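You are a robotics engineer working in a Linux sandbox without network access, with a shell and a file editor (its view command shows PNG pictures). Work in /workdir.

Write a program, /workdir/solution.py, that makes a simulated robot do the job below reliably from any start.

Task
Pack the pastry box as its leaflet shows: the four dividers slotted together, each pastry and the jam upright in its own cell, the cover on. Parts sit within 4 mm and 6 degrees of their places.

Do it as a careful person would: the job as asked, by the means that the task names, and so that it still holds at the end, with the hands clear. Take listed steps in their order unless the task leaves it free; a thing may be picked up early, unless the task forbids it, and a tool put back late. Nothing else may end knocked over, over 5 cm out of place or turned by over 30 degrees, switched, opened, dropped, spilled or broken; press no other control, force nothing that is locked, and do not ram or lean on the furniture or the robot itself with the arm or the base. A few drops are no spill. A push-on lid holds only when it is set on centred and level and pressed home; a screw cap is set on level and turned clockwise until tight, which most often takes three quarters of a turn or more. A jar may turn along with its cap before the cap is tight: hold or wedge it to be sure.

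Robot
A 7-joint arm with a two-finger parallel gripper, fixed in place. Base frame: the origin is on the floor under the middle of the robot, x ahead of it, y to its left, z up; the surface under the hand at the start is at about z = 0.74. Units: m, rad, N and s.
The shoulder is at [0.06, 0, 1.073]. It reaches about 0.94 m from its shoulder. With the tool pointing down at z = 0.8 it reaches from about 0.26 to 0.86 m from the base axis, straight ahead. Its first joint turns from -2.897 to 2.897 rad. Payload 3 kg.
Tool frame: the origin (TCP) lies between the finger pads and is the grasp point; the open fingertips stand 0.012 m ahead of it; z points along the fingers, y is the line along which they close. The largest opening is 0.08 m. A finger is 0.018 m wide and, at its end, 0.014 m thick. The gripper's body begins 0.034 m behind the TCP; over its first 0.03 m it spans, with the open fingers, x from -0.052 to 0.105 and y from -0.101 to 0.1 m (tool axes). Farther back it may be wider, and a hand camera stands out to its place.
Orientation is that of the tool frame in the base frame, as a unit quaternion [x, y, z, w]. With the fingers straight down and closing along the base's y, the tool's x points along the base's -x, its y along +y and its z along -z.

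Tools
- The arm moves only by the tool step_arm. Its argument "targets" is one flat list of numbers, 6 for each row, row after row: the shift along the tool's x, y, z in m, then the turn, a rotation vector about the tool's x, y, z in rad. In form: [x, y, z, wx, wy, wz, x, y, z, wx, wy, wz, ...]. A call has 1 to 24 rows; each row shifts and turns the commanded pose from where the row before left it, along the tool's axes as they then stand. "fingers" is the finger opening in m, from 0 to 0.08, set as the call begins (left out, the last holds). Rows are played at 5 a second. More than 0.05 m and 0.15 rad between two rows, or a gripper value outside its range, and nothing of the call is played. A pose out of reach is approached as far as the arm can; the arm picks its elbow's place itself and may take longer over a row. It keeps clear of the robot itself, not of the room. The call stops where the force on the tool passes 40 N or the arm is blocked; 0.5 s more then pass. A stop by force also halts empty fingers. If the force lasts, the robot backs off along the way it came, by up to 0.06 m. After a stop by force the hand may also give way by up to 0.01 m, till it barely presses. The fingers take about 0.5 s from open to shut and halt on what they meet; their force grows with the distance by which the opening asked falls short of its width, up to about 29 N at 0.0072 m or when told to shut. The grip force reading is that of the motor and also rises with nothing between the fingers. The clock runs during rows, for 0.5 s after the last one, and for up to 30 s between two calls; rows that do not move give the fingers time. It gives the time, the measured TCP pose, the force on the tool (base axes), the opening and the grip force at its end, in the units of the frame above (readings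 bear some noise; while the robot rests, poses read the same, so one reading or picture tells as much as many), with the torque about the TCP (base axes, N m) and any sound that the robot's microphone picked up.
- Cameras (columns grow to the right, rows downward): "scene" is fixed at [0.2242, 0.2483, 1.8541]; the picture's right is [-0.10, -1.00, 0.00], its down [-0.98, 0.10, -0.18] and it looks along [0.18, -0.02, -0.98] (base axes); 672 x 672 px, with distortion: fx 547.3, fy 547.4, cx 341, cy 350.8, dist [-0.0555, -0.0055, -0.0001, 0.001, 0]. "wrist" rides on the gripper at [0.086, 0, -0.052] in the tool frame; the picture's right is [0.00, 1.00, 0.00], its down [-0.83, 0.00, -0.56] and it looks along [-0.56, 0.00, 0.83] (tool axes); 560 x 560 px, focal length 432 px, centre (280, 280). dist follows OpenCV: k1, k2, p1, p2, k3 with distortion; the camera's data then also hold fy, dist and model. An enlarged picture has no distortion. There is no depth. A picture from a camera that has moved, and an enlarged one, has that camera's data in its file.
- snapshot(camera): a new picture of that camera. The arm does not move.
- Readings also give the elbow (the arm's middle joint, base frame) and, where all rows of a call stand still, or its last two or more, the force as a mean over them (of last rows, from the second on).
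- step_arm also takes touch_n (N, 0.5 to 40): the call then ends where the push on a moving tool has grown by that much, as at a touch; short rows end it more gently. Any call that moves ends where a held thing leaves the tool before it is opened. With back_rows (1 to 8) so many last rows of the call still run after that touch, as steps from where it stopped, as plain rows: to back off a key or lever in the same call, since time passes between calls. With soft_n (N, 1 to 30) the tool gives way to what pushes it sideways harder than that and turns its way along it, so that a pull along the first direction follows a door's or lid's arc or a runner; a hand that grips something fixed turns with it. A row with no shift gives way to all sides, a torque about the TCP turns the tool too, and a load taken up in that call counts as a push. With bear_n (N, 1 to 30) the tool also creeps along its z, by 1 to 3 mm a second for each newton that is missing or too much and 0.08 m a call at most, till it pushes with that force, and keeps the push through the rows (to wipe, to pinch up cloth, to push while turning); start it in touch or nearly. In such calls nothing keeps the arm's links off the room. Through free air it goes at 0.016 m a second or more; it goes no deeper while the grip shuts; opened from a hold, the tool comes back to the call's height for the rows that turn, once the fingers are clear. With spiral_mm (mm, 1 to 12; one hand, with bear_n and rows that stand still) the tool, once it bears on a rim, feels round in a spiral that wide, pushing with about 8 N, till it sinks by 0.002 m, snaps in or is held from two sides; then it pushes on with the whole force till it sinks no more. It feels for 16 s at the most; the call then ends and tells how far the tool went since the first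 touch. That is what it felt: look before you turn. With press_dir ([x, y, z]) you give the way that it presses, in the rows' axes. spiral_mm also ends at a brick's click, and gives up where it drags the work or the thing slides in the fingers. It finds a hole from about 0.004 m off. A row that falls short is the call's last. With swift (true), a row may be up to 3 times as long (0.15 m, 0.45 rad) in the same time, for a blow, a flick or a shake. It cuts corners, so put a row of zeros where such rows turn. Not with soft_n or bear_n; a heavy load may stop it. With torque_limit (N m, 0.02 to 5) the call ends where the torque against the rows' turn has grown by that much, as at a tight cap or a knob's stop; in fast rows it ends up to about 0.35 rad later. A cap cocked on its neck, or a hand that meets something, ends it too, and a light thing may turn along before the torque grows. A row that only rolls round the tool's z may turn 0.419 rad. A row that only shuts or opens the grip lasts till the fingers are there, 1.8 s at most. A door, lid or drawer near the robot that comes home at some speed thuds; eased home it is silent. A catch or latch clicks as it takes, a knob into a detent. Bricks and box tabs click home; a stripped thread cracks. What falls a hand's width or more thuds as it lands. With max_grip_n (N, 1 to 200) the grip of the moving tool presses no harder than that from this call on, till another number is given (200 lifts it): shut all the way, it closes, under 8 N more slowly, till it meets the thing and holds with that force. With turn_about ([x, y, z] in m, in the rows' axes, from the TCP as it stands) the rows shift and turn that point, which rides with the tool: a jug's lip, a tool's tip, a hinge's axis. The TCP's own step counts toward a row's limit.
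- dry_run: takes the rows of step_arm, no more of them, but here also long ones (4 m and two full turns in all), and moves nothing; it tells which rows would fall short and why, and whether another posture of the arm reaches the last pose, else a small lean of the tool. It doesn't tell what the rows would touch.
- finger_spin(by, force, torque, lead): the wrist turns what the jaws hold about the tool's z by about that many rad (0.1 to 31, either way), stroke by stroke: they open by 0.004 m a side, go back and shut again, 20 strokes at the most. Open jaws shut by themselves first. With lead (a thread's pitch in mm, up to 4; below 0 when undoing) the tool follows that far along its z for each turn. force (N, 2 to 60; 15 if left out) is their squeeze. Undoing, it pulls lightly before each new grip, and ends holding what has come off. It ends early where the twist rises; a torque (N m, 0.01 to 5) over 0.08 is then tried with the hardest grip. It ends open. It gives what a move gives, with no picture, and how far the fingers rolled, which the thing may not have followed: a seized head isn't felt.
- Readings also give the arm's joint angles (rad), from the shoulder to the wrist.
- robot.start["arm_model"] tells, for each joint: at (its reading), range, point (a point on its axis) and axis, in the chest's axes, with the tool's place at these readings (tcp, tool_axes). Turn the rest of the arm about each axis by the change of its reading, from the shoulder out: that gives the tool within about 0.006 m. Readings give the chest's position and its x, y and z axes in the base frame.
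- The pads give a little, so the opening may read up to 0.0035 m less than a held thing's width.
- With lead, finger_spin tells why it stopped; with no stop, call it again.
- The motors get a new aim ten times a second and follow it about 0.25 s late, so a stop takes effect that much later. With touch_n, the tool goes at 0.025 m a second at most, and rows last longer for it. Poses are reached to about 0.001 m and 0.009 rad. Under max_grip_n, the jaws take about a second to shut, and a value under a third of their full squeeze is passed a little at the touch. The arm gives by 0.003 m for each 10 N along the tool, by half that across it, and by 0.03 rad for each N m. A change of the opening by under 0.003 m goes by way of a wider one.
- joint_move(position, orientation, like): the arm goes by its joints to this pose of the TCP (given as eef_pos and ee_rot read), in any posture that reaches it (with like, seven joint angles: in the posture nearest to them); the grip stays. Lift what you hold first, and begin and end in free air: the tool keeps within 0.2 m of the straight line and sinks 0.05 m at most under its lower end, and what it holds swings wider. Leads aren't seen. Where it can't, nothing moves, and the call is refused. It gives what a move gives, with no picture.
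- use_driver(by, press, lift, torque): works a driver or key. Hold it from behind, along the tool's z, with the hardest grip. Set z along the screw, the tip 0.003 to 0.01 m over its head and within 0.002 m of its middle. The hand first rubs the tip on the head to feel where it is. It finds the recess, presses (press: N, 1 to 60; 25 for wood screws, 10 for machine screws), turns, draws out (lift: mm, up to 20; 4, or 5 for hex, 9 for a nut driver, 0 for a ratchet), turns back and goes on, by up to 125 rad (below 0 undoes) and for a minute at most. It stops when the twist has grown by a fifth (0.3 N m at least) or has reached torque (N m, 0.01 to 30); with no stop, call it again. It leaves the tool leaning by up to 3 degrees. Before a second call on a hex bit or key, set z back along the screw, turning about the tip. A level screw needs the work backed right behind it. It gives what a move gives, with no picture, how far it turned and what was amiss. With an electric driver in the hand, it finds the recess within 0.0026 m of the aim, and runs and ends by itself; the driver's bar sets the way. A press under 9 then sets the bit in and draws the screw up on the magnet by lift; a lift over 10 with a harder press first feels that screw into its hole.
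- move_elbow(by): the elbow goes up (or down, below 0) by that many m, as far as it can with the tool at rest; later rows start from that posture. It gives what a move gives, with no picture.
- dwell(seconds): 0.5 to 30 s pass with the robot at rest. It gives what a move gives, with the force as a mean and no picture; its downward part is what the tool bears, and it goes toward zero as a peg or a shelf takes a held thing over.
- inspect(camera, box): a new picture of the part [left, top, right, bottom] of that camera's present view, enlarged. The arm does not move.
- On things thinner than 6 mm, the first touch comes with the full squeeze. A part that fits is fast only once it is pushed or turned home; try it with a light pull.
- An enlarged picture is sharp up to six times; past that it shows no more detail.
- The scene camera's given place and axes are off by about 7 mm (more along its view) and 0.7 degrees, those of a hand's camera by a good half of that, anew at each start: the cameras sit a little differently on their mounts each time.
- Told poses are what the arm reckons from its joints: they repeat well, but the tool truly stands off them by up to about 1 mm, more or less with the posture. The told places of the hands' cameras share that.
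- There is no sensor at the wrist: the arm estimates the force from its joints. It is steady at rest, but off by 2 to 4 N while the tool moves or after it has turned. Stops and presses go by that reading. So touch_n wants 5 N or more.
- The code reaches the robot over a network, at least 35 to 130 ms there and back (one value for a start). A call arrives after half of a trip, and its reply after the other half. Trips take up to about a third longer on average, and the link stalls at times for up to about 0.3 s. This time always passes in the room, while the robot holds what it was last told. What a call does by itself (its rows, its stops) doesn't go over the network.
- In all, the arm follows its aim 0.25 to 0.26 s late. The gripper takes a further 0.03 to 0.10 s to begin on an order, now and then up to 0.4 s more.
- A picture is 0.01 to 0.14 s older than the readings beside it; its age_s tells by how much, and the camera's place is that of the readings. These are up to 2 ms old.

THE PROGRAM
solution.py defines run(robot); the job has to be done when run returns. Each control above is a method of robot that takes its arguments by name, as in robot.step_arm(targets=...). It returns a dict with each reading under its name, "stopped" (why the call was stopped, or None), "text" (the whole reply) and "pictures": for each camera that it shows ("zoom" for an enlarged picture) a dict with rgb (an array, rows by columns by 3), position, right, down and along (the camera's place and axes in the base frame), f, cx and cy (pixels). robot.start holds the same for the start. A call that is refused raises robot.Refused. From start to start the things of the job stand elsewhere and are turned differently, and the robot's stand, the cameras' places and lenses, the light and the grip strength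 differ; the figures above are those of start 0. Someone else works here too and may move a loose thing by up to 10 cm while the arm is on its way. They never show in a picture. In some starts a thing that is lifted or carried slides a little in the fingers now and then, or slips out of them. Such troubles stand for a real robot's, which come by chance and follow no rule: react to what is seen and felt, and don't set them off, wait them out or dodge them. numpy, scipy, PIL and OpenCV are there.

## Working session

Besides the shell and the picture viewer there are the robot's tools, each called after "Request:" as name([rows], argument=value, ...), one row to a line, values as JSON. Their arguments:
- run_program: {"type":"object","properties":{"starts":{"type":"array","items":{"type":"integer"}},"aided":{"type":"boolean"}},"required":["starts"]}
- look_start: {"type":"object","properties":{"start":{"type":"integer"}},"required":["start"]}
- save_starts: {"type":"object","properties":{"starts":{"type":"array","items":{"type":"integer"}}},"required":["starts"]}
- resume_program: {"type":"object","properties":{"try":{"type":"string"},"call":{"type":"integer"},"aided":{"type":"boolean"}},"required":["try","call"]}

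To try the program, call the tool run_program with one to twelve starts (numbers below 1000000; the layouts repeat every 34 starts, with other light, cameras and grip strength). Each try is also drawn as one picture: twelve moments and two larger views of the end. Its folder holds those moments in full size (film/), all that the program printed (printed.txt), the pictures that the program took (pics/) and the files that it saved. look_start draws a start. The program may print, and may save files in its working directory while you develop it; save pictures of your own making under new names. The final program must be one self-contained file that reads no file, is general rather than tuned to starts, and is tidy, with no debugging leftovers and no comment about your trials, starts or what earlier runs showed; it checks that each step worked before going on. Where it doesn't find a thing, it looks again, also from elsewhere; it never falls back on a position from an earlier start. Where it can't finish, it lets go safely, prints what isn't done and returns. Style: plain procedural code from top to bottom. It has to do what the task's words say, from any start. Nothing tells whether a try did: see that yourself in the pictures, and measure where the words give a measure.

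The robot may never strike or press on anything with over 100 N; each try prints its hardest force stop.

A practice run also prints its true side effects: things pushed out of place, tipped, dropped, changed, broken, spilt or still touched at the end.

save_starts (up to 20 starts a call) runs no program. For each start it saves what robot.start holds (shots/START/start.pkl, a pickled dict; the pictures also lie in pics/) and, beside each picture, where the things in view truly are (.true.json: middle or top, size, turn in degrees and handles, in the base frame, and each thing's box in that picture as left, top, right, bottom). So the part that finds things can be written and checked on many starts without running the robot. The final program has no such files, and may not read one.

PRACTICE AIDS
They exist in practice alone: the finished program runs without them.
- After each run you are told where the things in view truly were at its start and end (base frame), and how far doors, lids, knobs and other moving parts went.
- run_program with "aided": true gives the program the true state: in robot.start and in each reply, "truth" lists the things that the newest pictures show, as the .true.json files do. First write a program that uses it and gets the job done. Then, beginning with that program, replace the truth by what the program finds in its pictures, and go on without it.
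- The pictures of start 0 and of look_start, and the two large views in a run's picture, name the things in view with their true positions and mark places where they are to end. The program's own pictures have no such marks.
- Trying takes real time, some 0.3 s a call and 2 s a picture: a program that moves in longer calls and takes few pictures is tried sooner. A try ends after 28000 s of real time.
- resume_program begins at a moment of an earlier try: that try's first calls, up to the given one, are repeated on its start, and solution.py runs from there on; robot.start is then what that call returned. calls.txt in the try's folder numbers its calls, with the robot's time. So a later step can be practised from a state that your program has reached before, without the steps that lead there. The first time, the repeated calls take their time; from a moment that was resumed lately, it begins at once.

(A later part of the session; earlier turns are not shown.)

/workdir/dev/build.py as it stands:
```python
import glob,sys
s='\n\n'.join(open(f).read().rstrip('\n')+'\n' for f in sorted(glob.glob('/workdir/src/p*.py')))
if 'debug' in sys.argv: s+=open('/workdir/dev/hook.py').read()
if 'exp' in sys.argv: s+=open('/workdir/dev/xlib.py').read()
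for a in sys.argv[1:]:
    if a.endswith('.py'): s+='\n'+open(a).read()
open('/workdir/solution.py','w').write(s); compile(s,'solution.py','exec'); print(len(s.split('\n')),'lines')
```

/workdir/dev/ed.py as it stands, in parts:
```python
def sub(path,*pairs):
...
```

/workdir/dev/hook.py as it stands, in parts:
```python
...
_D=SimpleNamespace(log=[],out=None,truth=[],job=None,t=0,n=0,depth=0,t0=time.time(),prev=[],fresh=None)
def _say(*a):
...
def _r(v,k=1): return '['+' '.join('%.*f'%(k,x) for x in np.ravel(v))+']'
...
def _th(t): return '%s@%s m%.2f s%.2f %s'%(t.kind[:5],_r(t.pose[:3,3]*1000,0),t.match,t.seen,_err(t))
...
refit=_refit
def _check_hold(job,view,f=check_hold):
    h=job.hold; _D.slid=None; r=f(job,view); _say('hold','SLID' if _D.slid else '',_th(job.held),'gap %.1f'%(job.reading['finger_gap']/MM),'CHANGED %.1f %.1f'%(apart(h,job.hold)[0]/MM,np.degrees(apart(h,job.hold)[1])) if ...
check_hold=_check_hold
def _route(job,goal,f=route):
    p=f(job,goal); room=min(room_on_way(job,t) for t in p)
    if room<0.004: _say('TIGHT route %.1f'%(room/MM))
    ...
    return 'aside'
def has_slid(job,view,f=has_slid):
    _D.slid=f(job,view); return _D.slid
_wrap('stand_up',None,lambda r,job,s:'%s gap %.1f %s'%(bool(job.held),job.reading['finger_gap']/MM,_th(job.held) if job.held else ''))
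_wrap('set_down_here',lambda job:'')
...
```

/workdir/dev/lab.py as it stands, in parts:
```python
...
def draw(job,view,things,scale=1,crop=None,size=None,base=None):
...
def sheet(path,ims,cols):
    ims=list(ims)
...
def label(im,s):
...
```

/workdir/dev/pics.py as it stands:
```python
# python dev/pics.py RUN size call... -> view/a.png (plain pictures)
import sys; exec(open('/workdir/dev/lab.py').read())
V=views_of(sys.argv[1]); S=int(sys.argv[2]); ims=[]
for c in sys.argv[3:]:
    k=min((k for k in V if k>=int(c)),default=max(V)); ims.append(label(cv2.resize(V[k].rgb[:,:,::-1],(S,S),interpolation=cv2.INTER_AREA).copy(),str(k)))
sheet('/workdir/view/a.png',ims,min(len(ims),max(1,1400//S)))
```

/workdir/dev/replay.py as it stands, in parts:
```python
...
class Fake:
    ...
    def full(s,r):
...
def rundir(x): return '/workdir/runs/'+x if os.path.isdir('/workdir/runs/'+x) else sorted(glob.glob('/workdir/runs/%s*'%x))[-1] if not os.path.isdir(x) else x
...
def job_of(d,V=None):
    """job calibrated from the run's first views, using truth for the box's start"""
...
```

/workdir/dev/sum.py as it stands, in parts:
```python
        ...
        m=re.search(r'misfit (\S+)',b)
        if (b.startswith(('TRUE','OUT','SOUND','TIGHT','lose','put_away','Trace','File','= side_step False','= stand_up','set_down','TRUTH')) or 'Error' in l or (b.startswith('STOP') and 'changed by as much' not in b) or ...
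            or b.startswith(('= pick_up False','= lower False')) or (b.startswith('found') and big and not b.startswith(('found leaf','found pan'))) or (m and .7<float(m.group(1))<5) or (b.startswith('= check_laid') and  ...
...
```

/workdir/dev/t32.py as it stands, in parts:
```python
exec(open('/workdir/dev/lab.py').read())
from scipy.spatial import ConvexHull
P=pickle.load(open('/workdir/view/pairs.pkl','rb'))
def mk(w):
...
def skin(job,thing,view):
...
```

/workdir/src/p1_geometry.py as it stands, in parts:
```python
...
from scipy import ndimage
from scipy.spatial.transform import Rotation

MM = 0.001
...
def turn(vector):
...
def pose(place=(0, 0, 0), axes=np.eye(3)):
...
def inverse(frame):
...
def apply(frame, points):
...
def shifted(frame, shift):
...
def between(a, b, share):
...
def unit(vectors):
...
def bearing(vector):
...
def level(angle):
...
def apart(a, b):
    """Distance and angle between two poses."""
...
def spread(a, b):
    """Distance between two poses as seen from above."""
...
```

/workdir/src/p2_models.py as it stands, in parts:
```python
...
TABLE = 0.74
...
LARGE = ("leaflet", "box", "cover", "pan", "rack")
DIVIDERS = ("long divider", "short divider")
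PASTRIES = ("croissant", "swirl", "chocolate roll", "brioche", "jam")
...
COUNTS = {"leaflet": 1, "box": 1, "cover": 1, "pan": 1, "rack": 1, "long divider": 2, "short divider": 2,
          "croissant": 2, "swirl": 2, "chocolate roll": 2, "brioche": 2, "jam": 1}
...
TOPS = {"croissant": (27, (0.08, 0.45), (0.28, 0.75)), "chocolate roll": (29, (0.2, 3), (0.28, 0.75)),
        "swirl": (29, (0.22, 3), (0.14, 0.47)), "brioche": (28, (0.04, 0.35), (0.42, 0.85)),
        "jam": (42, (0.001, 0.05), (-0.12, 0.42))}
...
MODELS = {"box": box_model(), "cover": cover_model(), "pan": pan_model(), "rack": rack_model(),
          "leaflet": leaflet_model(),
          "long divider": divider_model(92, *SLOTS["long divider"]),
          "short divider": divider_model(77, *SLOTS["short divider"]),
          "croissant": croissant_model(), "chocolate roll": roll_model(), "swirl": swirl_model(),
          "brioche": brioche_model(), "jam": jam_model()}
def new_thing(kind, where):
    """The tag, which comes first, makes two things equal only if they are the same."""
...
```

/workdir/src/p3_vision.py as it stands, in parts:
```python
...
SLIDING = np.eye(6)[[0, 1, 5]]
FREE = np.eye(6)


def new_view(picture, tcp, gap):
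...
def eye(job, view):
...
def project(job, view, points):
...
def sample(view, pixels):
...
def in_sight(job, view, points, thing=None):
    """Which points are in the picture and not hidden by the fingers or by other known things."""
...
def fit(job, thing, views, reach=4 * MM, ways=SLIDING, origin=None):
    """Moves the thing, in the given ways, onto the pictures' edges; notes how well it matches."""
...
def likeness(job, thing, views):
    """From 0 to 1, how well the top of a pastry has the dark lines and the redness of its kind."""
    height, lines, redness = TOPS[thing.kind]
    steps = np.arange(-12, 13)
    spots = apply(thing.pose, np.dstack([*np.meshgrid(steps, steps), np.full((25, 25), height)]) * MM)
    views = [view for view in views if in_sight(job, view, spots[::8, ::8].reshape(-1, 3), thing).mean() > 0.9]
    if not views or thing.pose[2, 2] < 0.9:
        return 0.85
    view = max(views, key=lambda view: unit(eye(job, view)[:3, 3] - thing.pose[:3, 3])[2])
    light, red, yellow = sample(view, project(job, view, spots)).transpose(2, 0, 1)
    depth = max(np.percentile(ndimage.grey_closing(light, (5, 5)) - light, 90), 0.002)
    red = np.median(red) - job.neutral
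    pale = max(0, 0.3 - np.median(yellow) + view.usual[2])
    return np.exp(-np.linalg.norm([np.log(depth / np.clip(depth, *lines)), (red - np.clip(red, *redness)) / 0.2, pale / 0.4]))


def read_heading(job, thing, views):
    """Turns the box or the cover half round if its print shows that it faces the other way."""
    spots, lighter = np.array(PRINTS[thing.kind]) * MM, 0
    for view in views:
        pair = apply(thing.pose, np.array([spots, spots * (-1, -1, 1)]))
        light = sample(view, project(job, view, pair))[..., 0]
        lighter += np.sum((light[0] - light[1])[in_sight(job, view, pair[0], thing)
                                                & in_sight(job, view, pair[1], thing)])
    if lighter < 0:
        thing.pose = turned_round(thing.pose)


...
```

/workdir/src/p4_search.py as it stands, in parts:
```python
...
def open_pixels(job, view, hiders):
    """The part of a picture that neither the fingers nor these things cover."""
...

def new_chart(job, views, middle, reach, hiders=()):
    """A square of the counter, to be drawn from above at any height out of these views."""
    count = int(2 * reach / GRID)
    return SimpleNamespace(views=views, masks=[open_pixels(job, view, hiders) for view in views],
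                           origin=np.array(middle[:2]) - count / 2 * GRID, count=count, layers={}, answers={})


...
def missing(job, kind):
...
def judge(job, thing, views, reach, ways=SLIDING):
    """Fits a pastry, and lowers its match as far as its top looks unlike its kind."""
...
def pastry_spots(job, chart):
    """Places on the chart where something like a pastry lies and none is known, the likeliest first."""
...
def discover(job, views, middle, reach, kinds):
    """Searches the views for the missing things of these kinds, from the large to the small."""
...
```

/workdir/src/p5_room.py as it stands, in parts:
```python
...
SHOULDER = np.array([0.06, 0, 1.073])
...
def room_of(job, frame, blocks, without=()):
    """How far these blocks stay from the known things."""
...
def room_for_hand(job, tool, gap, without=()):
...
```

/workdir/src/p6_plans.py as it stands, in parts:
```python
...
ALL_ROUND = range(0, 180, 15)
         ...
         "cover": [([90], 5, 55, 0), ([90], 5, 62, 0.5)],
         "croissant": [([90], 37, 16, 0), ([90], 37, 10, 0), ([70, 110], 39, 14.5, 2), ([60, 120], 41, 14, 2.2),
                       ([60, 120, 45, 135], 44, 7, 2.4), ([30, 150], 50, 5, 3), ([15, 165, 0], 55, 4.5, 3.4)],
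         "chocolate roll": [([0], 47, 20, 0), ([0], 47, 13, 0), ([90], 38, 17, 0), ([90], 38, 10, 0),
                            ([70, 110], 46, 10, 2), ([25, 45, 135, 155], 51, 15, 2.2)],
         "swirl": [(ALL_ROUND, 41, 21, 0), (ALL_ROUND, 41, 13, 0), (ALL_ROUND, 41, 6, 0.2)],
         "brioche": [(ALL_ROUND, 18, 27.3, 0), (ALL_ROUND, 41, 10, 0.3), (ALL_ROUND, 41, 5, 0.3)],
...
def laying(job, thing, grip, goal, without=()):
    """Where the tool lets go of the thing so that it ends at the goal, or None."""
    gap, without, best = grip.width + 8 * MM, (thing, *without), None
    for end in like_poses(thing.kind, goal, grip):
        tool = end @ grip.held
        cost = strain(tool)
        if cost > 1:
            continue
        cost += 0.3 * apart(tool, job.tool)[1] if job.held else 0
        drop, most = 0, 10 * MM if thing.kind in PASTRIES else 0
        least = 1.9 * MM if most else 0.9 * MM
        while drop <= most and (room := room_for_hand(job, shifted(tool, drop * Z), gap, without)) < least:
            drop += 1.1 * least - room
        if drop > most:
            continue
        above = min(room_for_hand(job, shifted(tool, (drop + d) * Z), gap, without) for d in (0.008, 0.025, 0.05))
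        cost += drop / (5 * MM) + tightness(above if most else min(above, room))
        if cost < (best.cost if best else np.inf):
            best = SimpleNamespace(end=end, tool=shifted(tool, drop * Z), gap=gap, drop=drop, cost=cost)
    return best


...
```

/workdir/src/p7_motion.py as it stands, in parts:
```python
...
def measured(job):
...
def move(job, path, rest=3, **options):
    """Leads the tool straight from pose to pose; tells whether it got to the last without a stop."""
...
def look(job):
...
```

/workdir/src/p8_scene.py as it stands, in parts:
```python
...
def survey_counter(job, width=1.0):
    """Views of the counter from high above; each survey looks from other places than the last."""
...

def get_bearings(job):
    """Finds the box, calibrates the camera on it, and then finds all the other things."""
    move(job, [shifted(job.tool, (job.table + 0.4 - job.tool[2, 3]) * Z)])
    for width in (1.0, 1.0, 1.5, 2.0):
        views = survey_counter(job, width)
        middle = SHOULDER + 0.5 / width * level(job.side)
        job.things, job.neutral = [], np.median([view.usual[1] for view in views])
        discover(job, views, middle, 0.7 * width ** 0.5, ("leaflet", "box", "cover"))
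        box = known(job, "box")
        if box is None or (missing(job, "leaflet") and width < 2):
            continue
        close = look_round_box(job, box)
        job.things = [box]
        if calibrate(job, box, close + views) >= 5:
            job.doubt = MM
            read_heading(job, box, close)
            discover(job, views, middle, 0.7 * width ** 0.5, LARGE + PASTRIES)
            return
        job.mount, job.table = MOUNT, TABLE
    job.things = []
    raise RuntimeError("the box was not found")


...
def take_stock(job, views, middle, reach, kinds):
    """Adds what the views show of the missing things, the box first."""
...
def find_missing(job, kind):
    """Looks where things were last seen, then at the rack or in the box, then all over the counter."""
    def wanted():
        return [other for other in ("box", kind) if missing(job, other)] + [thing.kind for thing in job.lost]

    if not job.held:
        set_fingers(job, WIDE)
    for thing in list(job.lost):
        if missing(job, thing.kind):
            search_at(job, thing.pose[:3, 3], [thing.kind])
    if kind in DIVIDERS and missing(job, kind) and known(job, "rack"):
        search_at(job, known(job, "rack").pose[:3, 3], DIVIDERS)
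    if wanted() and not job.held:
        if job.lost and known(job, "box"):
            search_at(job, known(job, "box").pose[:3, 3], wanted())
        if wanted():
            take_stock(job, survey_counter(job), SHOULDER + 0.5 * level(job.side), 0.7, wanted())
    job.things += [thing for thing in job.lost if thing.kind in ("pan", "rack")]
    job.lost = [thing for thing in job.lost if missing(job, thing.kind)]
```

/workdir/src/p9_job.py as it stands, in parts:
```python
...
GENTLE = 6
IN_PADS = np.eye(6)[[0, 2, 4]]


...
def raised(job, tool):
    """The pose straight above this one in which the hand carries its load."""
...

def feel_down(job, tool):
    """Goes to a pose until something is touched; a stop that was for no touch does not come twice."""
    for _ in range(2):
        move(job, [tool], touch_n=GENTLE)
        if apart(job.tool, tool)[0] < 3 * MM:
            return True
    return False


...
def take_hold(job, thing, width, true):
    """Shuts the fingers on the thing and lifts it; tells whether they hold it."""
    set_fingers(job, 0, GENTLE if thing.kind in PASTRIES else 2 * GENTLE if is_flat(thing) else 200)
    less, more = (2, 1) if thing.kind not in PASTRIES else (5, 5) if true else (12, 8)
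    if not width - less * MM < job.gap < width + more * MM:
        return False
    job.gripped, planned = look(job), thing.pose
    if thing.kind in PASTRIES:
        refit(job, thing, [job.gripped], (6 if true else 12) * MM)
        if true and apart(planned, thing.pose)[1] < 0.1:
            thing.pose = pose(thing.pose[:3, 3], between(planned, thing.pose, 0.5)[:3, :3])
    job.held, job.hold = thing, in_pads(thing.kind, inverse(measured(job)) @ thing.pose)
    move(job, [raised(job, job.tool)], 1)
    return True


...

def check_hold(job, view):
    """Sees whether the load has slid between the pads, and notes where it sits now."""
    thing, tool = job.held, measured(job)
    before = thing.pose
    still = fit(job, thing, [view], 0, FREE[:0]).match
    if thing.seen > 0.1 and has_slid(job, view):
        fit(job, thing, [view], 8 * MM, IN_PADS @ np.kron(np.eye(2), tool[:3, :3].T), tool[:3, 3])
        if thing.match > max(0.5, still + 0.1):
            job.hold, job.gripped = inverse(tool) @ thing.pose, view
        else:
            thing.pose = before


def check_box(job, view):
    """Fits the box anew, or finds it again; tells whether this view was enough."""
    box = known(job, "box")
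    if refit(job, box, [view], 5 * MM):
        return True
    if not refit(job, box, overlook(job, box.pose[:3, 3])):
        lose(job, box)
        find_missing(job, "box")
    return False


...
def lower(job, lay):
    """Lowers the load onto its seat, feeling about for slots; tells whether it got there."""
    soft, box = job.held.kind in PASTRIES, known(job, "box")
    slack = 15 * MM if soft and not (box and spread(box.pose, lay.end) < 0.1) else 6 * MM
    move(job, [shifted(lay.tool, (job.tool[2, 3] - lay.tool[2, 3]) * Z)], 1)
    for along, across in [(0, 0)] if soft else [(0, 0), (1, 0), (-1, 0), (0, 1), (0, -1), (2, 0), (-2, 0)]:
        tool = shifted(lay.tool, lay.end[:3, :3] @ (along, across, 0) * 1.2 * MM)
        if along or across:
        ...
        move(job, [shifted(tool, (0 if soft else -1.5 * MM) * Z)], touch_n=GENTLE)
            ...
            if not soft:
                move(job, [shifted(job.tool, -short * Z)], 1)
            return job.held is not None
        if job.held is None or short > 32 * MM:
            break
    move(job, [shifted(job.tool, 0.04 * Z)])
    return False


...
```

View /workdir/view/a.png

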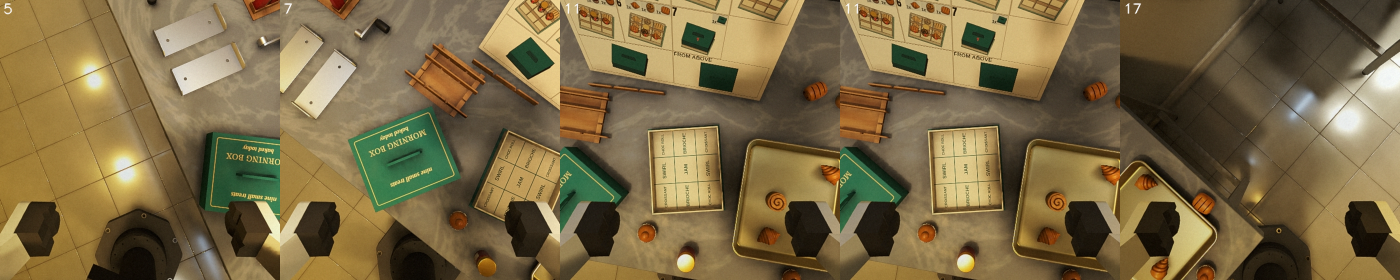

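```bash
cd /workdir && python - <<'E'
import sys; sys.path.insert(0,'dev')
from ed import *
sub('src/p1_geometry.py','from scipy.spatial.transform import Rotation','from scipy.spatial import ConvexHull\nfrom scipy.spatial.transform import Rotation')
sub('src/p6_plans.py',
'''[([90], 37, 16, 0), ([90], 37, 10, 0), ([70, 110], 39, 14.5, 2), ([60, 120], 41, 14, 2.2),''',
'''[([90], 37, 14, 0), ([90], 37, 16, 0.6), ([90], 37, 9, 0),
                       ([70, 110], 39, 14.5, 2), ([60, 120], 41, 14, 2.2),''',
'''[([0], 47, 20, 0), ([0], 47, 13, 0), ([90], 38, 17, 0), ([90], 38, 10, 0),''',
'''[([0], 47, 13, 0), ([0], 47, 17, 1), ([0], 47, 22, 3), ([90], 38, 11, 0.3), ([90], 38, 6, 0.3),''',
'''[(ALL_ROUND, 41, 21, 0), (ALL_ROUND, 41, 13, 0), (ALL_ROUND, 41, 6, 0.2)]''',
'''[(ALL_ROUND, 41, 18, 0), (ALL_ROUND, 41, 22, 0.8), (ALL_ROUND, 41, 13, 0), (ALL_ROUND, 41, 6, 0.2)]''',
'''drop, most = 0, 10 * MM if''','''drop, most = 0, 14 * MM if''',
'''cost += drop / (5 * MM) +''','''cost += drop / (10 * MM) +''')
between('src/p3_vision.py','def read_heading','def read_heading','') if 0 else None
between('src/p9_job.py','def has_slid','def check_box','''def check_hold(job, view):
    """Sees whether a pastry has slid between the pads, and notes where it sits now; tells how far it went."""
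    if job.held.kind not in PASTRIES:
        return 0
    slide, job.gripped = slide_between(job, job.gripped, view), view
    job.hold = slide @ job.hold
    job.held.pose = measured(job) @ job.hold
    return np.linalg.norm(apply(slide, 10 * MM * Z) - 10 * MM * Z) + 0.02 * apart(slide, np.eye(4))[1]


''')
sub('src/p9_job.py','IN_PADS = np.eye(6)[[0, 2, 4]]\n','',
'''    move(job, [raised(job, job.tool)], 1)
    return True
''','''    aside = shifted(job.tool, way_out(job))
    move(job, [aside, raised(job, aside)], 1)
    return True
''',
'''def feel_down(job, tool):''','''def way_out(job):
    """The least shift from which a pastry rises clear of what overhangs it."""
    load, blocks = job.held, MODELS[job.held.kind].blocks

    def worth(shift):
        rising = min(room_of(job, shifted(load.pose, shift + rise * MM * Z), blocks, [load]) for rise in (3, 10, 17, 24))
        beside = room_for_hand(job, shifted(job.tool, shift), job.gap, [load]) + 3 * MM
        return min(rising, beside, 4 * MM) - 0.2 * np.linalg.norm(shift)

    shifts = [far * MM * level(angle) + MM * Z for far in (0, 4, 8, 12, 16) for angle in np.arange(8) * np.pi / 4]
    return max(shifts, key=worth) if load.kind in PASTRIES else 0 * Z


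def feel_down(job, tool):''',
'''                move(job, [shifted(job.tool, -short * Z)], 1)
            return job.held is not None
''','''                move(job, [shifted(job.tool, -short * Z)], 1)
            elif boxed and check_hold(job, look(job)) > 3.5 * MM:
                break
            return job.held is not None
''',
'''    slack = 15 * MM if soft and not (box and spread(box.pose, lay.end) < 0.1) else 6 * MM
''','''    boxed = box and spread(box.pose, lay.end) < 0.1
    slack = 15 * MM if soft and not boxed else 6 * MM
''')
sub('src/p4_search.py','def new_chart(','''def skin(job, thing, view):
    """Points on the surface of a pastry, one for every few pixels in which this view shows it."""
    camera = inverse(thing.pose) @ eye(job, view)
    pixels = 4 * np.argwhere((open_pixels(job, view, []) > open_pixels(job, view, [thing]))[::4, ::4])[:, ::-1]
    rays = np.c_[(pixels - view.centre) / view.f, np.ones(len(pixels))] @ camera[:3, :3].T
    depth = np.full(len(rays), np.inf)
    for points, _ in MODELS[thing.kind].lumps:
        faces = ConvexHull(points).equations
        slant = rays @ faces[:, :3].T
        meets = (0.8 * MM - faces @ camera[:, 3]) / slant
        enter, leave = np.where(slant < 0, meets, -np.inf).max(1), np.where(slant > 0, meets, np.inf).min(1)
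        depth = np.minimum(depth, np.where(enter < leave, enter, np.inf))
    return apply(thing.pose, camera[:3, 3] + (rays * depth[:, None])[np.isfinite(depth)])


def details(job, view, points):
    """The pattern of fine lines that a view shows at these points, whatever the light."""
    maps = cv2.GaussianBlur(view.maps, (0, 0), 1.2)
    steep = np.minimum(np.hypot(cv2.Sobel(maps, cv2.CV_32F, 0, 1), cv2.Sobel(maps, cv2.CV_32F, 1, 0)).sum(2), 0.6)
    fine = cv2.GaussianBlur(steep, (0, 0), 1.5) - cv2.GaussianBlur(steep, (0, 0), 6)
    found = cv2.remap(fine, project(job, view, points).astype(np.float32), None, cv2.INTER_LINEAR)
    return unit(found - found.mean(1, keepdims=True))


def slide_between(job, first, second):
    """How the held pastry has shifted and turned in the plane of the pads from one view to another."""
    points = skin(job, new_thing(job.held.kind, first.tool @ job.hold), first)
    local = apply(inverse(first.tool), points)
    local = local[in_sight(job, first, points, job.held) & in_sight(job, second, apply(second.tool, local), job.held)]
    if len(local) < 150:
        return np.eye(4)
    pattern, best = details(job, first, apply(first.tool, local)[None])[0], np.zeros(3)
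    for size, ticks in ((0, (0, 0, 0)), (1.3, (4, 4, 9)), (0.5, (2, 2, 2)), (0.2, (2, 2, 2))):
        steps = best + size * np.array(list(itertools.product(*(range(-k, k + 1) for k in ticks))))
        slides = [pose((x * MM, 0, (z + 10) * MM), turn(0.05 * a * Y)) @ pose(-10 * MM * Z) for x, z, a in steps]
        alike = details(job, second, np.array([apply(second.tool @ slide, local) for slide in slides])) @ pattern
        index = np.argmax(alike - 0.004 * np.linalg.norm(steps, axis=1))
        best, still = steps[index], still if size else alike[0]
    return slides[index] if alike[index] > still + 0.12 else np.eye(4)


def new_chart(''')
sub('src/p8_scene.py','''            discover(job, views, middle, 0.7 * width ** 0.5, LARGE + PASTRIES)
            return
''','''            discover(job, views + close, middle, 0.7 * width ** 0.5, LARGE + PASTRIES)
            return
''')
h=open('dev/hook.py').read()
i=h.index('def _check_hold'); j=h.index('check_hold=_check_hold')
h=h[:i]+'''def _check_hold(job,view,f=check_hold):
    r=f(job,view)
    if job.held.kind in PASTRIES: _say('hold',_th(job.held),'gap %.1f'%(job.reading['finger_gap']/MM),'CHANGED %.1f'%(r/MM) if r else '')
    return r
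'''+h[j:]
h=h.replace('''def has_slid(job,view,f=has_slid):
    _D.slid=f(job,view); return _D.slid
''','''def way_out(job,f=way_out):
    r=f(job)
    if np.hypot(*r[:2])>MM: _say('WAYOUT',_r(r/MM))
    return r
''')
open('dev/hook.py','w').write(h)
s=open('dev/sum.py').read().replace("'TRUTH'))","'TRUTH','WAYOUT'))"); open('dev/sum.py','w').write(s)
E
cat > dev/t34.py <<'E'
exec(open('/workdir/dev/lab.py').read())
for d in sys.argv[1:]:
    job,V,T=job_of(d); K=sorted(V)[:13]; views=[V[k] for k in K]; job.things=[]
    job.table=job.box.pose[2,3]
    s=pickle.load(open(rundir(d)+'/calls.pkl','rb'))[0][2]; sc=s['pictures']['scene']
    aim=sc['position']+np.array(sc['along'])*(TABLE-sc['position'][2])/sc['along'][2]; job.side=bearing(aim-SHOULDER)
    job.things=[job.box]; t=time.time()
    discover(job,views,SHOULDER+0.5*level(job.side),0.7,LARGE+PASTRIES)
    bad=[(x.kind,x.pose[:2,3].round(3)) for x in job.things if x.kind in PASTRIES and min([spread(x.pose,u.pose) for u in T if u.kind==x.kind]+[9])>.004]
    print(d,'missing',[k for k in COUNTS if missing(job,k) and k not in DIVIDERS],'bad',bad,'min %.2f'%min(x.match for x in job.things if x.kind in PASTRIES),'%.0fs'%(time.time()-t))
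E
(python dev/t34.py 020_start10 020_start0 020_start7 & python dev/t34.py 020_start4 020_start3 020_start23; wait)
```

```text
020_start4 missing [] bad [] min 0.74 47s
020_start3 missing [] bad [] min 0.85 62s
020_start23 missing [] bad [] min 0.81 48s
020_start10 missing ['leaflet', 'jam'] bad [] min 0.82 58s
020_start0 missing [] bad [] min 0.82 49s
020_start7 missing [] bad [] min 0.83 57s
```

```bash
cd /workdir && cat > dev/t35.py <<'E'
exec(open('/workdir/dev/lab.py').read())
d='020_start10'; job,V,T=job_of(d); K=sorted(V)[:13]; views=[V[k] for k in K]; job.table=job.box.pose[2,3]
job.things=[t for t in T if t.kind in('box','cover','pan')]
j=[t for t in T if t.kind=='jam'][0]; print(j.pose[:3,3])
ims=[]
for v in views:
    t=fit(job,new_thing('jam',j.pose),[v],4*MM)
    if t.seen>.3:
        height, lines, redness = TOPS['jam']; steps=np.arange(-12,13)
        spots = apply(t.pose, np.dstack([*np.meshgrid(steps, steps), np.full((25, 25), height)]) * MM)
        light, red, yellow = sample(v, project(job, v, spots)).transpose(2, 0, 1)
        print(v.n,'m %.2f s %.2f like %.2f'%(t.match,t.seen,likeness(job,t,[v])),'depth %.3f red %.2f pale %.2f light %.2f'%(np.percentile(ndimage.grey_closing(light, (5, 5)) - light, 90),np.median(red)-job.neutral,0.3 - np.median(yellow) + v.usual[2],np.median(light)))
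        ims.append(label(draw(job,v,[],crop=(j.pose[:3,3]+.02*Z,.05),size=160),str(v.n)))
sheet('/workdir/view/a.png',ims,8)
t=judge(job,new_thing('jam',j.pose),views,9*MM); print(t.match,t.seen)
chart=new_chart(job,views,j.pose[:3,3],.15); print([(round(s.score,2),round(spread(s.pose,j.pose),3)) for s in pastry_spots(job,chart)[:8]])
E
python dev/t35.py
```

```text
[0.209 0.322 0.74 ]
7 m 0.90 s 1.00 like 1.00 depth 0.013 red 0.33 pale -0.87 light 4.75
11 m 0.88 s 1.00 like 0.37 depth 0.012 red -0.14 pale 0.40 light 5.46
20 m 0.83 s 1.00 like 1.00 depth 0.015 red 0.36 pale -1.22 light 4.89
26 m 0.81 s 0.31 like 0.85 depth 0.156 red -0.04 pale 0.32 light 5.42
0.3369855043316017 1.0
[(np.float64(1.0), np.float64(0.105)), (np.float64(0.99), np.float64(0.003)), (np.float64(0.97), np.float64(0.115)), (np.float64(0.75), np.float64(0.061)), (np.float64(0.68), np.float64(0.138)), (np.float64(0.68), np.float64(0.125)), (np.float64(0.64), np.float64(0.138)), (np.float64(0.64), np.float64(0.131))]
```

View /workdir/view/a.png

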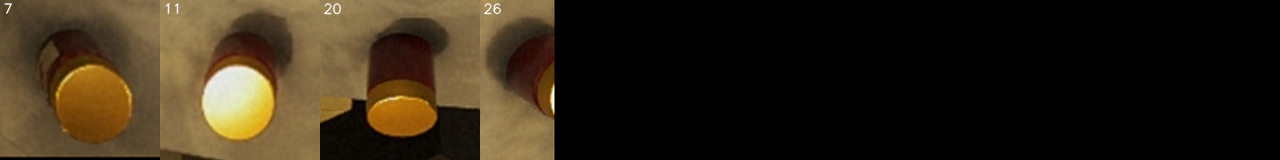

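```bash
cd /workdir && python - <<'E'
import sys; sys.path.insert(0,'dev')
from ed import *
sub('src/p3_vision.py','''    view = max(views, key=lambda view: unit(eye(job, view)[:3, 3] - thing.pose[:3, 3])[2])
''','''    view = max(views, key=lambda view: unit(eye(job, view)[:3, 3] - thing.pose[:3, 3])[2]
               - 3 * max(0, np.median(sample(view, project(job, view, spots))[..., 0]) - GLARE))
''','''FREE = np.eye(6)
''','''FREE = np.eye(6)
GLARE = 5.25
''')
sub('src/p8_scene.py','''            discover(job, views + close, middle, 0.7 * width ** 0.5, LARGE + PASTRIES)
''','''            discover(job, views, middle, 0.7 * width ** 0.5, LARGE)
            discover(job, views + close, middle, 0.7 * width ** 0.5, PASTRIES)
''','''            take_stock(job, survey_counter(job), SHOULDER + 0.5 * level(job.side), 0.7, wanted())
''','''            take_stock(job, survey_counter(job), SHOULDER + 0.5 * level(job.side), 0.7, wanted() + list(PASTRIES))
''')
sub('src/p9_job.py','''        get_bearings(job)
''','''        get_bearings(job)
        for kind in PASTRIES + ("cover",):
            if missing(job, kind):
                find_missing(job, kind)
''')
E
python dev/t35.py | tail -2 | head -1; python dev/t7.py $(seq 0 33) 2>&1 | tail -40 | cut -c1-200
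```

```text
0.8625939808359012 1.0
0 7s 
1 5s 
2 7s 
3 8s 
4 11s PARK crois r0.59 c3.1 u0 tip5 ac30 lean0 gap66
5 8s 
6 8s 
7 15s PARK crois r0.75 c2.9 u0 tip14 ac120 lean0 gap57 | PARK choco r0.41 c2.2 u0 tip15 ac25 lean0 gap67 | PARK crois r0.50 c2.4 u0 tip7 ac45 lean0 gap60
8 9s PARK choco r0.62 c1.9 u0 tip11 ac90 lean12 gap49
9 11s 
10 8s 
11 12s short r0.87 c4.0 u42 tip-1 ac90 lean34 gap14 | PARK crois r0.48 c3.0 u0 tip5 ac150 lean0 gap66 | PARK crois r0.71 c3.4 u0 tip5 ac165 lean0 gap71
12 11s 
13 8s PARK swirl r0.87 c1.6 u0 tip18 ac60 lean41 gap57 | PARK crois r0.84 c2.7 u0 tip14 ac90 lean42 gap53
14 7s PARK choco r0.48 c2.6 u0 tip17 ac0 lean14 gap63
15 6s PARK crois r0.78 c3.4 u0 tip7 ac45 lean0 gap60
16 10s PARK crois r0.82 c1.6 u0 tip14 ac90 lean13 gap53
17 8s short r0.85 c4.0 u0 tip-1 ac90 lean21 gap14 | PARK crois r0.88 c4.6 u0 tip14 ac70 lean34 gap55
18 10s PARK crois r0.45 c2.1 u0 tip14 ac90 lean18 gap53
19 11s PARK choco r0.83 c1.6 u0 tip13 ac0 lean34 gap63
20 6s 
21 12s 
22 14s PARK choco r0.86 c3.2 u0 tip17 ac0 lean24 gap63
23 8s PARK long  r0.66 c2.3 u-42 tip-5 ac90 lean3 gap31 | PARK choco r0.86 c1.7 u0 tip11 ac90 lean41 gap54
24 7s 
25 9s 
26 7s PARK crois r0.54 c0.0 u0 tip14 ac90 lean0 gap53
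27 10s PARK choco r0.43 c2.2 u0 tip15 ac135 lean0 gap67
28 10s 
29 5s 
30 11s 
31 5s 
32 9s PARK choco r0.86 c2.8 u0 tip11 ac90 lean24 gap54 | PARK crois r0.83 c1.9 u0 tip14 ac90 lean24 gap53
33 5s 
```

```bash
cd /workdir && python dev/build.py debug
```

```text
2056 lines
```

Request:
run_program(starts=[0,3,4,10,23,11,12,14,15,16,18,19], aided=true)

```text
start 0: the program ran to its end; ended at 742 s after 408 calls; force stops 0; side effects: none; picture: runs/021_start0/film.png
truly, at the start (base frame, m): pastry box middle [0.475, 0.412, 0.752], turned -45.0 degrees; long divider middle [0.289, 0.581, 0.752], turned -45.0 degrees; short divider middle [0.336, 0.619, 0.752], turned -45.0 degrees; long divider middle [0.315, 0.598, 0.752], turned -45.0 degrees; short divider middle [0.357, 0.64, 0.752], turned -45.0 degrees; mini chocolate roll middle [0.48, 0.045, 0.755], turned 37.0 degrees; mini cinnamon swirl middle [0.385, 0.275, 0.755], turned 16.0 degrees; mini croissant middle [0.34, 0.211, 0.756], turned -3.0 degrees; mini brioche middle [0.834, 0.157, 0.759], turned 75.0 degrees; mini jam pot middle [0.677, -0.013, 0.761], turned -83.0 degrees; mini brioche middle [0.595, 0.1, 0.761], turned 8.0 degrees; mini croissant middle [0.594, 0.218, 0.757], turned -6.0 degrees; mini cinnamon swirl middle [0.54, -0.026, 0.755], turned -25.0 degrees; mini chocolate roll middle [0.776, 0.207, 0.755], turned -155.0 degrees; box cover middle [0.15, 0.5, 0.779], turned 154.0 degrees; pastry pan middle [0.617, 0.14, 0.753], turned -45.0 degrees
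truly, at the end (base frame, m): box cover middle [0.475, 0.411, 0.782], turned -45.0 degrees; leaflet middle [0.627, 0.608, 0.873], turned -54.0 degrees; pastry pan middle [0.617, 0.14, 0.753], turned -45.0 degrees
The box is packed.

start 3: the program ran to its end; ended at 852 s after 435 calls; force stops 0; side effects: none; picture: runs/021_start3/film.png
truly, at the start (base frame, m): pastry box middle [0.407, 0.383, 0.752], turned -47.0 degrees; long divider middle [0.251, 0.566, 0.75], turned -47.0 degrees; short divider middle [0.336, 0.619, 0.752], turned -45.0 degrees; long divider middle [0.315, 0.598, 0.752], turned -45.0 degrees; short divider middle [0.357, 0.64, 0.752], turned -45.0 degrees; mini chocolate roll middle [0.67, -0.015, 0.755], turned 105.0 degrees; mini cinnamon swirl middle [0.565, 0.318, 0.755], turned -7.0 degrees; mini croissant middle [0.821, 0.286, 0.756], turned 143.0 degrees; mini brioche middle [0.719, 0.165, 0.761], turned -118.0 degrees; mini jam pot middle [0.593, 0.226, 0.762], turned 102.0 degrees; mini brioche middle [0.768, 0.061, 0.759], turned -112.0 degrees; mini croissant middle [0.587, -0.056, 0.756], turned -86.0 degrees; mini cinnamon swirl middle [0.377, 0.189, 0.755], turned -75.0 degrees; mini chocolate roll middle [0.53, 0.456, 0.755], turned 28.0 degrees; box cover middle [0.153, 0.483, 0.779], turned -37.0 degrees; feed shelf middle [0.03, 0.638, 0.75], turned 45.0 degrees
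truly, at the end (base frame, m): pastry box middle [0.407, 0.383, 0.752], turned -47.0 degrees; box cover middle [0.407, 0.383, 0.782], turned -47.0 degrees; leaflet middle [0.67, 0.544, 0.873], turned -44.0 degrees; pastry pan middle [0.616, 0.14, 0.753], turned -45.0 degrees
The box is packed.

start 4: the program ran to its end; ended at 961 s after 503 calls; force stops 0; side effects: none; picture: runs/021_start4/film.png
truly, at the start (base frame, m): pastry box middle [0.239, 0.438, 0.752], turned 72.0 degrees; long divider middle [0.114, 0.719, 0.75], turned -43.0 degrees; short divider middle [0.194, 0.76, 0.752], turned -45.0 degrees; long divider middle [0.173, 0.739, 0.752], turned -45.0 degrees; short divider middle [0.216, 0.781, 0.752], turned -45.0 degrees; mini chocolate roll middle [0.291, 0.21, 0.755], turned 177.0 degrees; mini cinnamon swirl middle [0.358, 0.281, 0.756], turned -4.0 degrees; mini croissant middle [0.507, 0.112, 0.756], turned -36.0 degrees; mini brioche middle [0.392, 0.136, 0.759], turned 162.0 degrees; mini jam pot middle [0.662, 0.388, 0.761], turned -171.0 degrees; mini brioche middle [0.437, 0.076, 0.759], turned 140.0 degrees; mini croissant middle [0.523, 0.373, 0.757], turned -62.0 degrees; mini cinnamon swirl middle [0.507, 0.257, 0.756], turned -177.0 degrees; mini chocolate roll middle [0.479, 0.488, 0.755], turned 53.0 degrees; box cover middle [-0.021, 0.663, 0.779], turned 46.0 degrees; pastry pan middle [0.475, 0.281, 0.753], turned -45.0 degrees
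truly, at the end (base frame, m): pastry box middle [0.237, 0.439, 0.752], turned 72.0 degrees; box cover middle [0.237, 0.439, 0.782], turned 72.0 degrees; pastry pan middle [0.473, 0.28, 0.753], turned -44.0 degrees; leaflet middle [0.515, 0.674, 0.873], turned -41.0 degrees
The box is packed.

start 10: the program ran to its end; ended at 975 s after 488 calls; force stops 0; side effects: none; picture: runs/021_start10/film.png
truly, at the start (base frame, m): pastry box middle [0.322, 0.485, 0.752], turned 58.0 degrees; long divider middle [0.152, 0.718, 0.752], turned -45.0 degrees; short divider middle [0.194, 0.76, 0.752], turned -45.0 degrees; long divider middle [0.318, 0.725, 0.75], turned -43.0 degrees; short divider middle [0.216, 0.781, 0.752], turned -45.0 degrees; mini chocolate roll middle [0.535, 0.143, 0.755], turned 52.0 degrees; mini cinnamon swirl middle [0.449, 0.306, 0.756], turned -103.0 degrees; mini croissant middle [0.593, 0.28, 0.757], turned 86.0 degrees; mini brioche middle [0.165, 0.418, 0.759], turned 125.0 degrees; mini jam pot middle [0.209, 0.322, 0.761], turned -79.0 degrees; mini brioche middle [0.374, 0.146, 0.759], turned -11.0 degrees; mini croissant middle [0.39, 0.252, 0.757], turned 161.0 degrees; mini cinnamon swirl middle [0.724, 0.397, 0.755], turned 75.0 degrees; mini chocolate roll middle [0.677, 0.457, 0.755], turned 170.0 degrees; box cover middle [0.062, 0.576, 0.779], turned -165.0 degrees
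truly, at the end (base frame, m): box cover middle [0.319, 0.485, 0.782], turned 58.0 degrees; leaflet middle [0.486, 0.734, 0.873], turned -46.0 degrees; pastry pan middle [0.475, 0.281, 0.753], turned -45.0 degrees
Not in place: chocolate roll

start 23: the program ran to its end; ended at 988 s after 485 calls; force stops 0; side effects: none; picture: runs/021_start23/film.png
truly, at the start (base frame, m): pastry box middle [0.396, 0.359, 0.752], turned -146.0 degrees; long divider middle [0.271, 0.623, 0.742], turned -40.0 degrees; short divider middle [0.371, 0.654, 0.752], turned -45.0 degrees; long divider middle [0.315, 0.667, 0.752], turned -48.0 degrees; short divider middle [0.392, 0.675, 0.752], turned -45.0 degrees; mini chocolate roll middle [0.617, -0.021, 0.755], turned -22.0 degrees; mini cinnamon swirl middle [0.601, 0.226, 0.756], turned -54.0 degrees; mini croissant middle [0.449, 0.146, 0.756], turned 93.0 degrees; mini brioche middle [0.673, 0.421, 0.759], turned -2.0 degrees; mini jam pot middle [0.709, 0.121, 0.762], turned 156.0 degrees; mini brioche middle [0.742, 0.302, 0.759], turned -60.0 degrees; mini croissant middle [0.537, 0.166, 0.757], turned -51.0 degrees; mini cinnamon swirl middle [0.539, 0.449, 0.755], turned -139.0 degrees; mini chocolate roll middle [0.88, 0.258, 0.755], turned 174.0 degrees; box cover middle [0.171, 0.502, 0.779], turned -45.0 degrees
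truly, at the end (base frame, m): pastry box middle [0.395, 0.359, 0.752], turned -146.0 degrees; box cover middle [0.397, 0.359, 0.782], turned -146.0 degrees; pastry pan middle [0.652, 0.175, 0.753], turned -45.0 degrees; leaflet middle [0.702, 0.595, 0.873], turned -45.0 degrees
The box is packed.

start 11: the program ran to its end; ended at 796 s after 411 calls; force stops 0; side effects: none; picture: runs/021_start11/film.png
truly, at the start (base frame, m): pastry box middle [0.26, 0.585, 0.752], turned -146.0 degrees; long divider middle [0.152, 0.788, 0.752], turned -45.0 degrees; short divider middle [0.194, 0.831, 0.752], turned -45.0 degrees; long divider middle [0.173, 0.81, 0.752], turned -45.0 degrees; short divider middle [0.216, 0.852, 0.752], turned -45.0 degrees; mini chocolate roll middle [0.452, 0.546, 0.755], turned -73.0 degrees; mini cinnamon swirl middle [0.715, 0.417, 0.755], turned 50.0 degrees; mini croissant middle [0.505, 0.169, 0.756], turned -140.0 degrees; mini brioche middle [0.453, 0.272, 0.761], turned -15.0 degrees; mini jam pot middle [0.607, 0.272, 0.761], turned 8.0 degrees; mini brioche middle [0.526, 0.301, 0.761], turned -65.0 degrees; mini croissant middle [0.621, 0.431, 0.756], turned -34.0 degrees; mini cinnamon swirl middle [0.384, 0.197, 0.755], turned -7.0 degrees; mini chocolate roll middle [0.58, 0.355, 0.757], turned -37.0 degrees; box cover middle [-0.005, 0.723, 0.779], turned -155.0 degrees; pastry pan middle [0.475, 0.352, 0.753], turned -45.0 degrees
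truly, at the end (base frame, m): pastry box middle [0.26, 0.586, 0.752], turned -146.0 degrees; box cover middle [0.26, 0.585, 0.782], turned -146.0 degrees; leaflet middle [0.558, 0.698, 0.873], turned -44.0 degrees; pastry pan middle [0.475, 0.352, 0.753], turned -45.0 degrees
The box is packed.

start 12: the program ran to its end; ended at 822 s after 405 calls; force stops 0; side effects: none; picture: runs/021_start12/film.png
truly, at the start (base frame, m): pastry box middle [0.467, 0.375, 0.752], turned -45.0 degrees; long divider middle [0.305, 0.584, 0.75], turned -45.0 degrees; short divider middle [0.371, 0.654, 0.752], turned -45.0 degrees; long divider middle [0.35, 0.633, 0.752], turned -45.0 degrees; short divider middle [0.392, 0.675, 0.752], turned -45.0 degrees; mini chocolate roll middle [0.425, 0.209, 0.755], turned 156.0 degrees; mini cinnamon swirl middle [0.327, 0.3, 0.755], turned 146.0 degrees; mini croissant middle [0.629, 0.4, 0.756], turned 138.0 degrees; mini brioche middle [0.613, 0.078, 0.761], turned 113.0 degrees; mini jam pot middle [0.722, 0.125, 0.762], turned 151.0 degrees; mini brioche middle [0.56, 0.023, 0.759], turned -179.0 degrees; mini croissant middle [0.82, 0.287, 0.756], turned 51.0 degrees; mini cinnamon swirl middle [0.613, 0.258, 0.756], turned 4.0 degrees; mini chocolate roll middle [0.757, 0.178, 0.757], turned -37.0 degrees; box cover middle [0.226, 0.485, 0.779], turned -130.0 degrees; pastry pan middle [0.652, 0.175, 0.753], turned -45.0 degrees
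truly, at the end (base frame, m): pastry box middle [0.467, 0.375, 0.752], turned -44.0 degrees; box cover middle [0.466, 0.375, 0.782], turned -45.0 degrees; pastry pan middle [0.652, 0.175, 0.753], turned -45.0 degrees; leaflet middle [0.689, 0.623, 0.873], turned -47.0 degrees
The box is packed.

start 14: the program ran to its end; ended at 850 s after 435 calls; force stops 0; side effects: none; picture: runs/021_start14/film.png
truly, at the start (base frame, m): pastry box middle [0.413, 0.502, 0.752], turned -38.0 degrees; long divider middle [0.203, 0.606, 0.75], turned -54.0 degrees; short divider middle [0.265, 0.689, 0.752], turned -45.0 degrees; long divider middle [0.217, 0.693, 0.752], turned -49.0 degrees; short divider middle [0.286, 0.711, 0.752], turned -45.0 degrees; mini chocolate roll middle [0.547, 0.323, 0.757], turned -114.0 degrees; mini cinnamon swirl middle [0.665, 0.334, 0.755], turned 16.0 degrees; mini croissant middle [0.33, 0.185, 0.756], turned 147.0 degrees; mini brioche middle [0.251, 0.437, 0.759], turned 22.0 degrees; mini jam pot middle [0.593, 0.016, 0.761], turned -65.0 degrees; mini brioche middle [0.583, 0.141, 0.761], turned 58.0 degrees; mini croissant middle [0.357, 0.268, 0.756], turned -6.0 degrees; mini cinnamon swirl middle [0.459, 0.218, 0.756], turned 124.0 degrees; mini chocolate roll middle [0.535, 0.086, 0.757], turned -137.0 degrees; box cover middle [0.097, 0.519, 0.779], turned -49.0 degrees; pastry pan middle [0.546, 0.211, 0.753], turned -45.0 degrees
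truly, at the end (base frame, m): pastry box middle [0.414, 0.503, 0.752], turned -38.0 degrees; box cover middle [0.414, 0.504, 0.782], turned -38.0 degrees; leaflet middle [0.594, 0.645, 0.873], turned -44.0 degrees; pastry pan middle [0.546, 0.211, 0.753], turned -45.0 degrees
The box is packed.

start 15: the program ran to its end; ended at 745 s after 390 calls; force stops 0; side effects: none; picture: runs/021_start15/film.png
truly, at the start (base frame, m): pastry box middle [0.446, 0.399, 0.752], turned -45.0 degrees; long divider middle [0.329, 0.612, 0.752], turned -45.0 degrees; short divider middle [0.371, 0.654, 0.752], turned -45.0 degrees; long divider middle [0.35, 0.633, 0.752], turned -45.0 degrees; short divider middle [0.392, 0.675, 0.752], turned -45.0 degrees; mini chocolate roll middle [0.45, 0.196, 0.755], turned -138.0 degrees; mini cinnamon swirl middle [0.361, 0.245, 0.755], turned 129.0 degrees; mini croissant middle [0.672, 0.098, 0.757], turned 31.0 degrees; mini brioche middle [0.626, -0.006, 0.759], turned -98.0 degrees; mini jam pot middle [0.554, 0.158, 0.762], turned 19.0 degrees; mini brioche middle [0.774, 0.095, 0.759], turned -112.0 degrees; mini croissant middle [0.829, 0.153, 0.756], turned -154.0 degrees; mini cinnamon swirl middle [0.839, 0.318, 0.755], turned 91.0 degrees; mini chocolate roll middle [0.701, 0.342, 0.755], turned -35.0 degrees; box cover middle [0.209, 0.525, 0.779], turned 129.0 degrees; pastry pan middle [0.652, 0.175, 0.753], turned -45.0 degrees
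truly, at the end (base frame, m): pastry box middle [0.449, 0.402, 0.752], turned -45.0 degrees; box cover middle [0.45, 0.403, 0.782], turned -45.0 degrees; leaflet middle [0.69, 0.61, 0.873], turned -53.0 degrees; pastry pan middle [0.652, 0.175, 0.753], turned -45.0 degrees
The box is packed.

start 16: the program ran to its end; ended at 833 s after 412 calls; force stops 0; side effects: none; picture: runs/021_start16/film.png
truly, at the start (base frame, m): pastry box middle [0.502, 0.401, 0.752], turned -47.0 degrees; long divider middle [0.329, 0.612, 0.752], turned -45.0 degrees; short divider middle [0.371, 0.654, 0.752], turned -45.0 degrees; long divider middle [0.35, 0.633, 0.752], turned -45.0 degrees; short divider middle [0.392, 0.675, 0.752], turned -45.0 degrees; mini chocolate roll middle [0.579, 0.218, 0.757], turned 10.0 degrees; mini cinnamon swirl middle [0.285, 0.395, 0.755], turned -132.0 degrees; mini croissant middle [0.795, 0.356, 0.756], turned 96.0 degrees; mini brioche middle [0.481, 0.106, 0.759], turned -31.0 degrees; mini jam pot middle [0.564, 0.016, 0.761], turned 95.0 degrees; mini brioche middle [0.429, 0.252, 0.759], turned -177.0 degrees; mini croissant middle [0.752, 0.168, 0.757], turned 141.0 degrees; mini cinnamon swirl middle [0.679, 0.092, 0.756], turned 132.0 degrees; mini chocolate roll middle [0.643, 0.288, 0.757], turned 31.0 degrees; box cover middle [0.209, 0.549, 0.779], turned -129.0 degrees; feed shelf middle [0.065, 0.673, 0.75], turned 45.0 degrees
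truly, at the end (base frame, m): pastry box middle [0.501, 0.4, 0.752], turned -48.0 degrees; box cover middle [0.501, 0.401, 0.782], turned -47.0 degrees; leaflet middle [0.641, 0.636, 0.873], turned -50.0 degrees; pastry pan middle [0.652, 0.175, 0.753], turned -45.0 degrees
Not in place: chocolate roll

start 18: the program did not end by itself; ended at 547 s after 293 calls; force stops 0; side effects: treat jam0 is still touched; picture: runs/021_start18/film.png
truly, at the start (base frame, m): pastry box middle [0.534, 0.235, 0.752], turned 92.0 degrees; long divider middle [0.615, 0.5, 0.752], turned -90.0 degrees; short divider middle [0.675, 0.5, 0.752], turned -90.0 degrees; long divider middle [0.645, 0.5, 0.752], turned -90.0 degrees; short divider middle [0.705, 0.5, 0.752], turned -90.0 degrees; mini chocolate roll middle [0.71, -0.16, 0.755], turned 18.0 degrees; mini cinnamon swirl middle [0.698, 0.086, 0.755], turned -1.0 degrees; mini croissant middle [0.677, 0.267, 0.756], turned -94.0 degrees; mini brioche middle [0.374, 0.159, 0.759], turned 178.0 degrees; mini jam pot middle [0.727, -0.095, 0.761], turned -94.0 degrees; mini brioche middle [0.373, 0.029, 0.759], turned 174.0 degrees; mini croissant middle [0.503, 0.059, 0.757], turned -143.0 degrees; mini cinnamon swirl middle [0.612, 0.013, 0.756], turned 31.0 degrees; mini chocolate roll middle [0.489, -0.094, 0.757], turned 175.0 degrees; box cover middle [0.478, 0.466, 0.779], turned 4.0 degrees; pastry pan middle [0.525, -0.022, 0.753], turned -90.0 degrees
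truly, at the end (base frame, m): pastry box middle [0.536, 0.235, 0.752], turned 93.0 degrees; long divider middle [0.563, 0.237, 0.753], turned -87.0 degrees; short divider middle [0.538, 0.204, 0.753], turned -178.0 degrees; long divider middle [0.51, 0.234, 0.753], turned -87.0 degrees; short divider middle [0.535, 0.267, 0.753], turned -177.0 degrees; mini chocolate roll middle [0.48, 0.296, 0.758], turned 93.0 degrees; mini cinnamon swirl middle [0.698, 0.086, 0.755], turned -1.0 degrees; mini croissant middle [0.486, 0.171, 0.759], turned 91.0 degrees; mini brioche middle [0.539, 0.172, 0.762], turned -149.0 degrees; mini jam pot middle [0.536, 0.235, 0.765], turned 179.0 degrees; mini cinnamon swirl middle [0.483, 0.233, 0.758], turned 63.0 degrees; mini chocolate roll middle [0.489, -0.094, 0.757], turned 175.0 degrees; box cover middle [0.478, 0.466, 0.779], turned 4.0 degrees; pastry pan middle [0.525, -0.022, 0.753], turned -90.0 degrees; leaflet middle [0.873, 0.217, 0.873], turned -80.0 degrees

start 19: the program ran to its end; ended at 760 s after 395 calls; force stops 0; side effects: none; picture: runs/021_start19/film.png
truly, at the start (base frame, m): pastry box middle [0.553, 0.384, 0.752], turned -48.0 degrees; long divider middle [0.451, 0.598, 0.75], turned -44.0 degrees; short divider middle [0.513, 0.654, 0.752], turned -45.0 degrees; long divider middle [0.491, 0.633, 0.752], turned -45.0 degrees; short divider middle [0.534, 0.675, 0.752], turned -45.0 degrees; mini chocolate roll middle [0.468, 0.275, 0.755], turned 54.0 degrees; mini cinnamon swirl middle [0.671, 0.49, 0.755], turned -162.0 degrees; mini croissant middle [0.638, 0.094, 0.756], turned -32.0 degrees; mini brioche middle [0.735, -0.001, 0.759], turned 70.0 degrees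; mini jam pot middle [0.81, 0.116, 0.762], turned 29.0 degrees; mini brioche middle [0.742, 0.349, 0.759], turned -180.0 degrees; mini croissant middle [0.715, 0.43, 0.756], turned -155.0 degrees; mini cinnamon swirl middle [0.808, 0.274, 0.756], turned -132.0 degrees; mini chocolate roll middle [0.874, 0.184, 0.757], turned 48.0 degrees; box cover middle [0.353, 0.527, 0.779], turned 125.0 degrees
truly, at the end (base frame, m): pastry box middle [0.554, 0.384, 0.752], turned -48.0 degrees; box cover middle [0.554, 0.386, 0.782], turned -48.0 degrees; leaflet middle [0.86, 0.532, 0.873], turned -44.0 degrees; pastry pan middle [0.82, 0.17, 0.753], turned -44.0 degrees
The box is packed.
```

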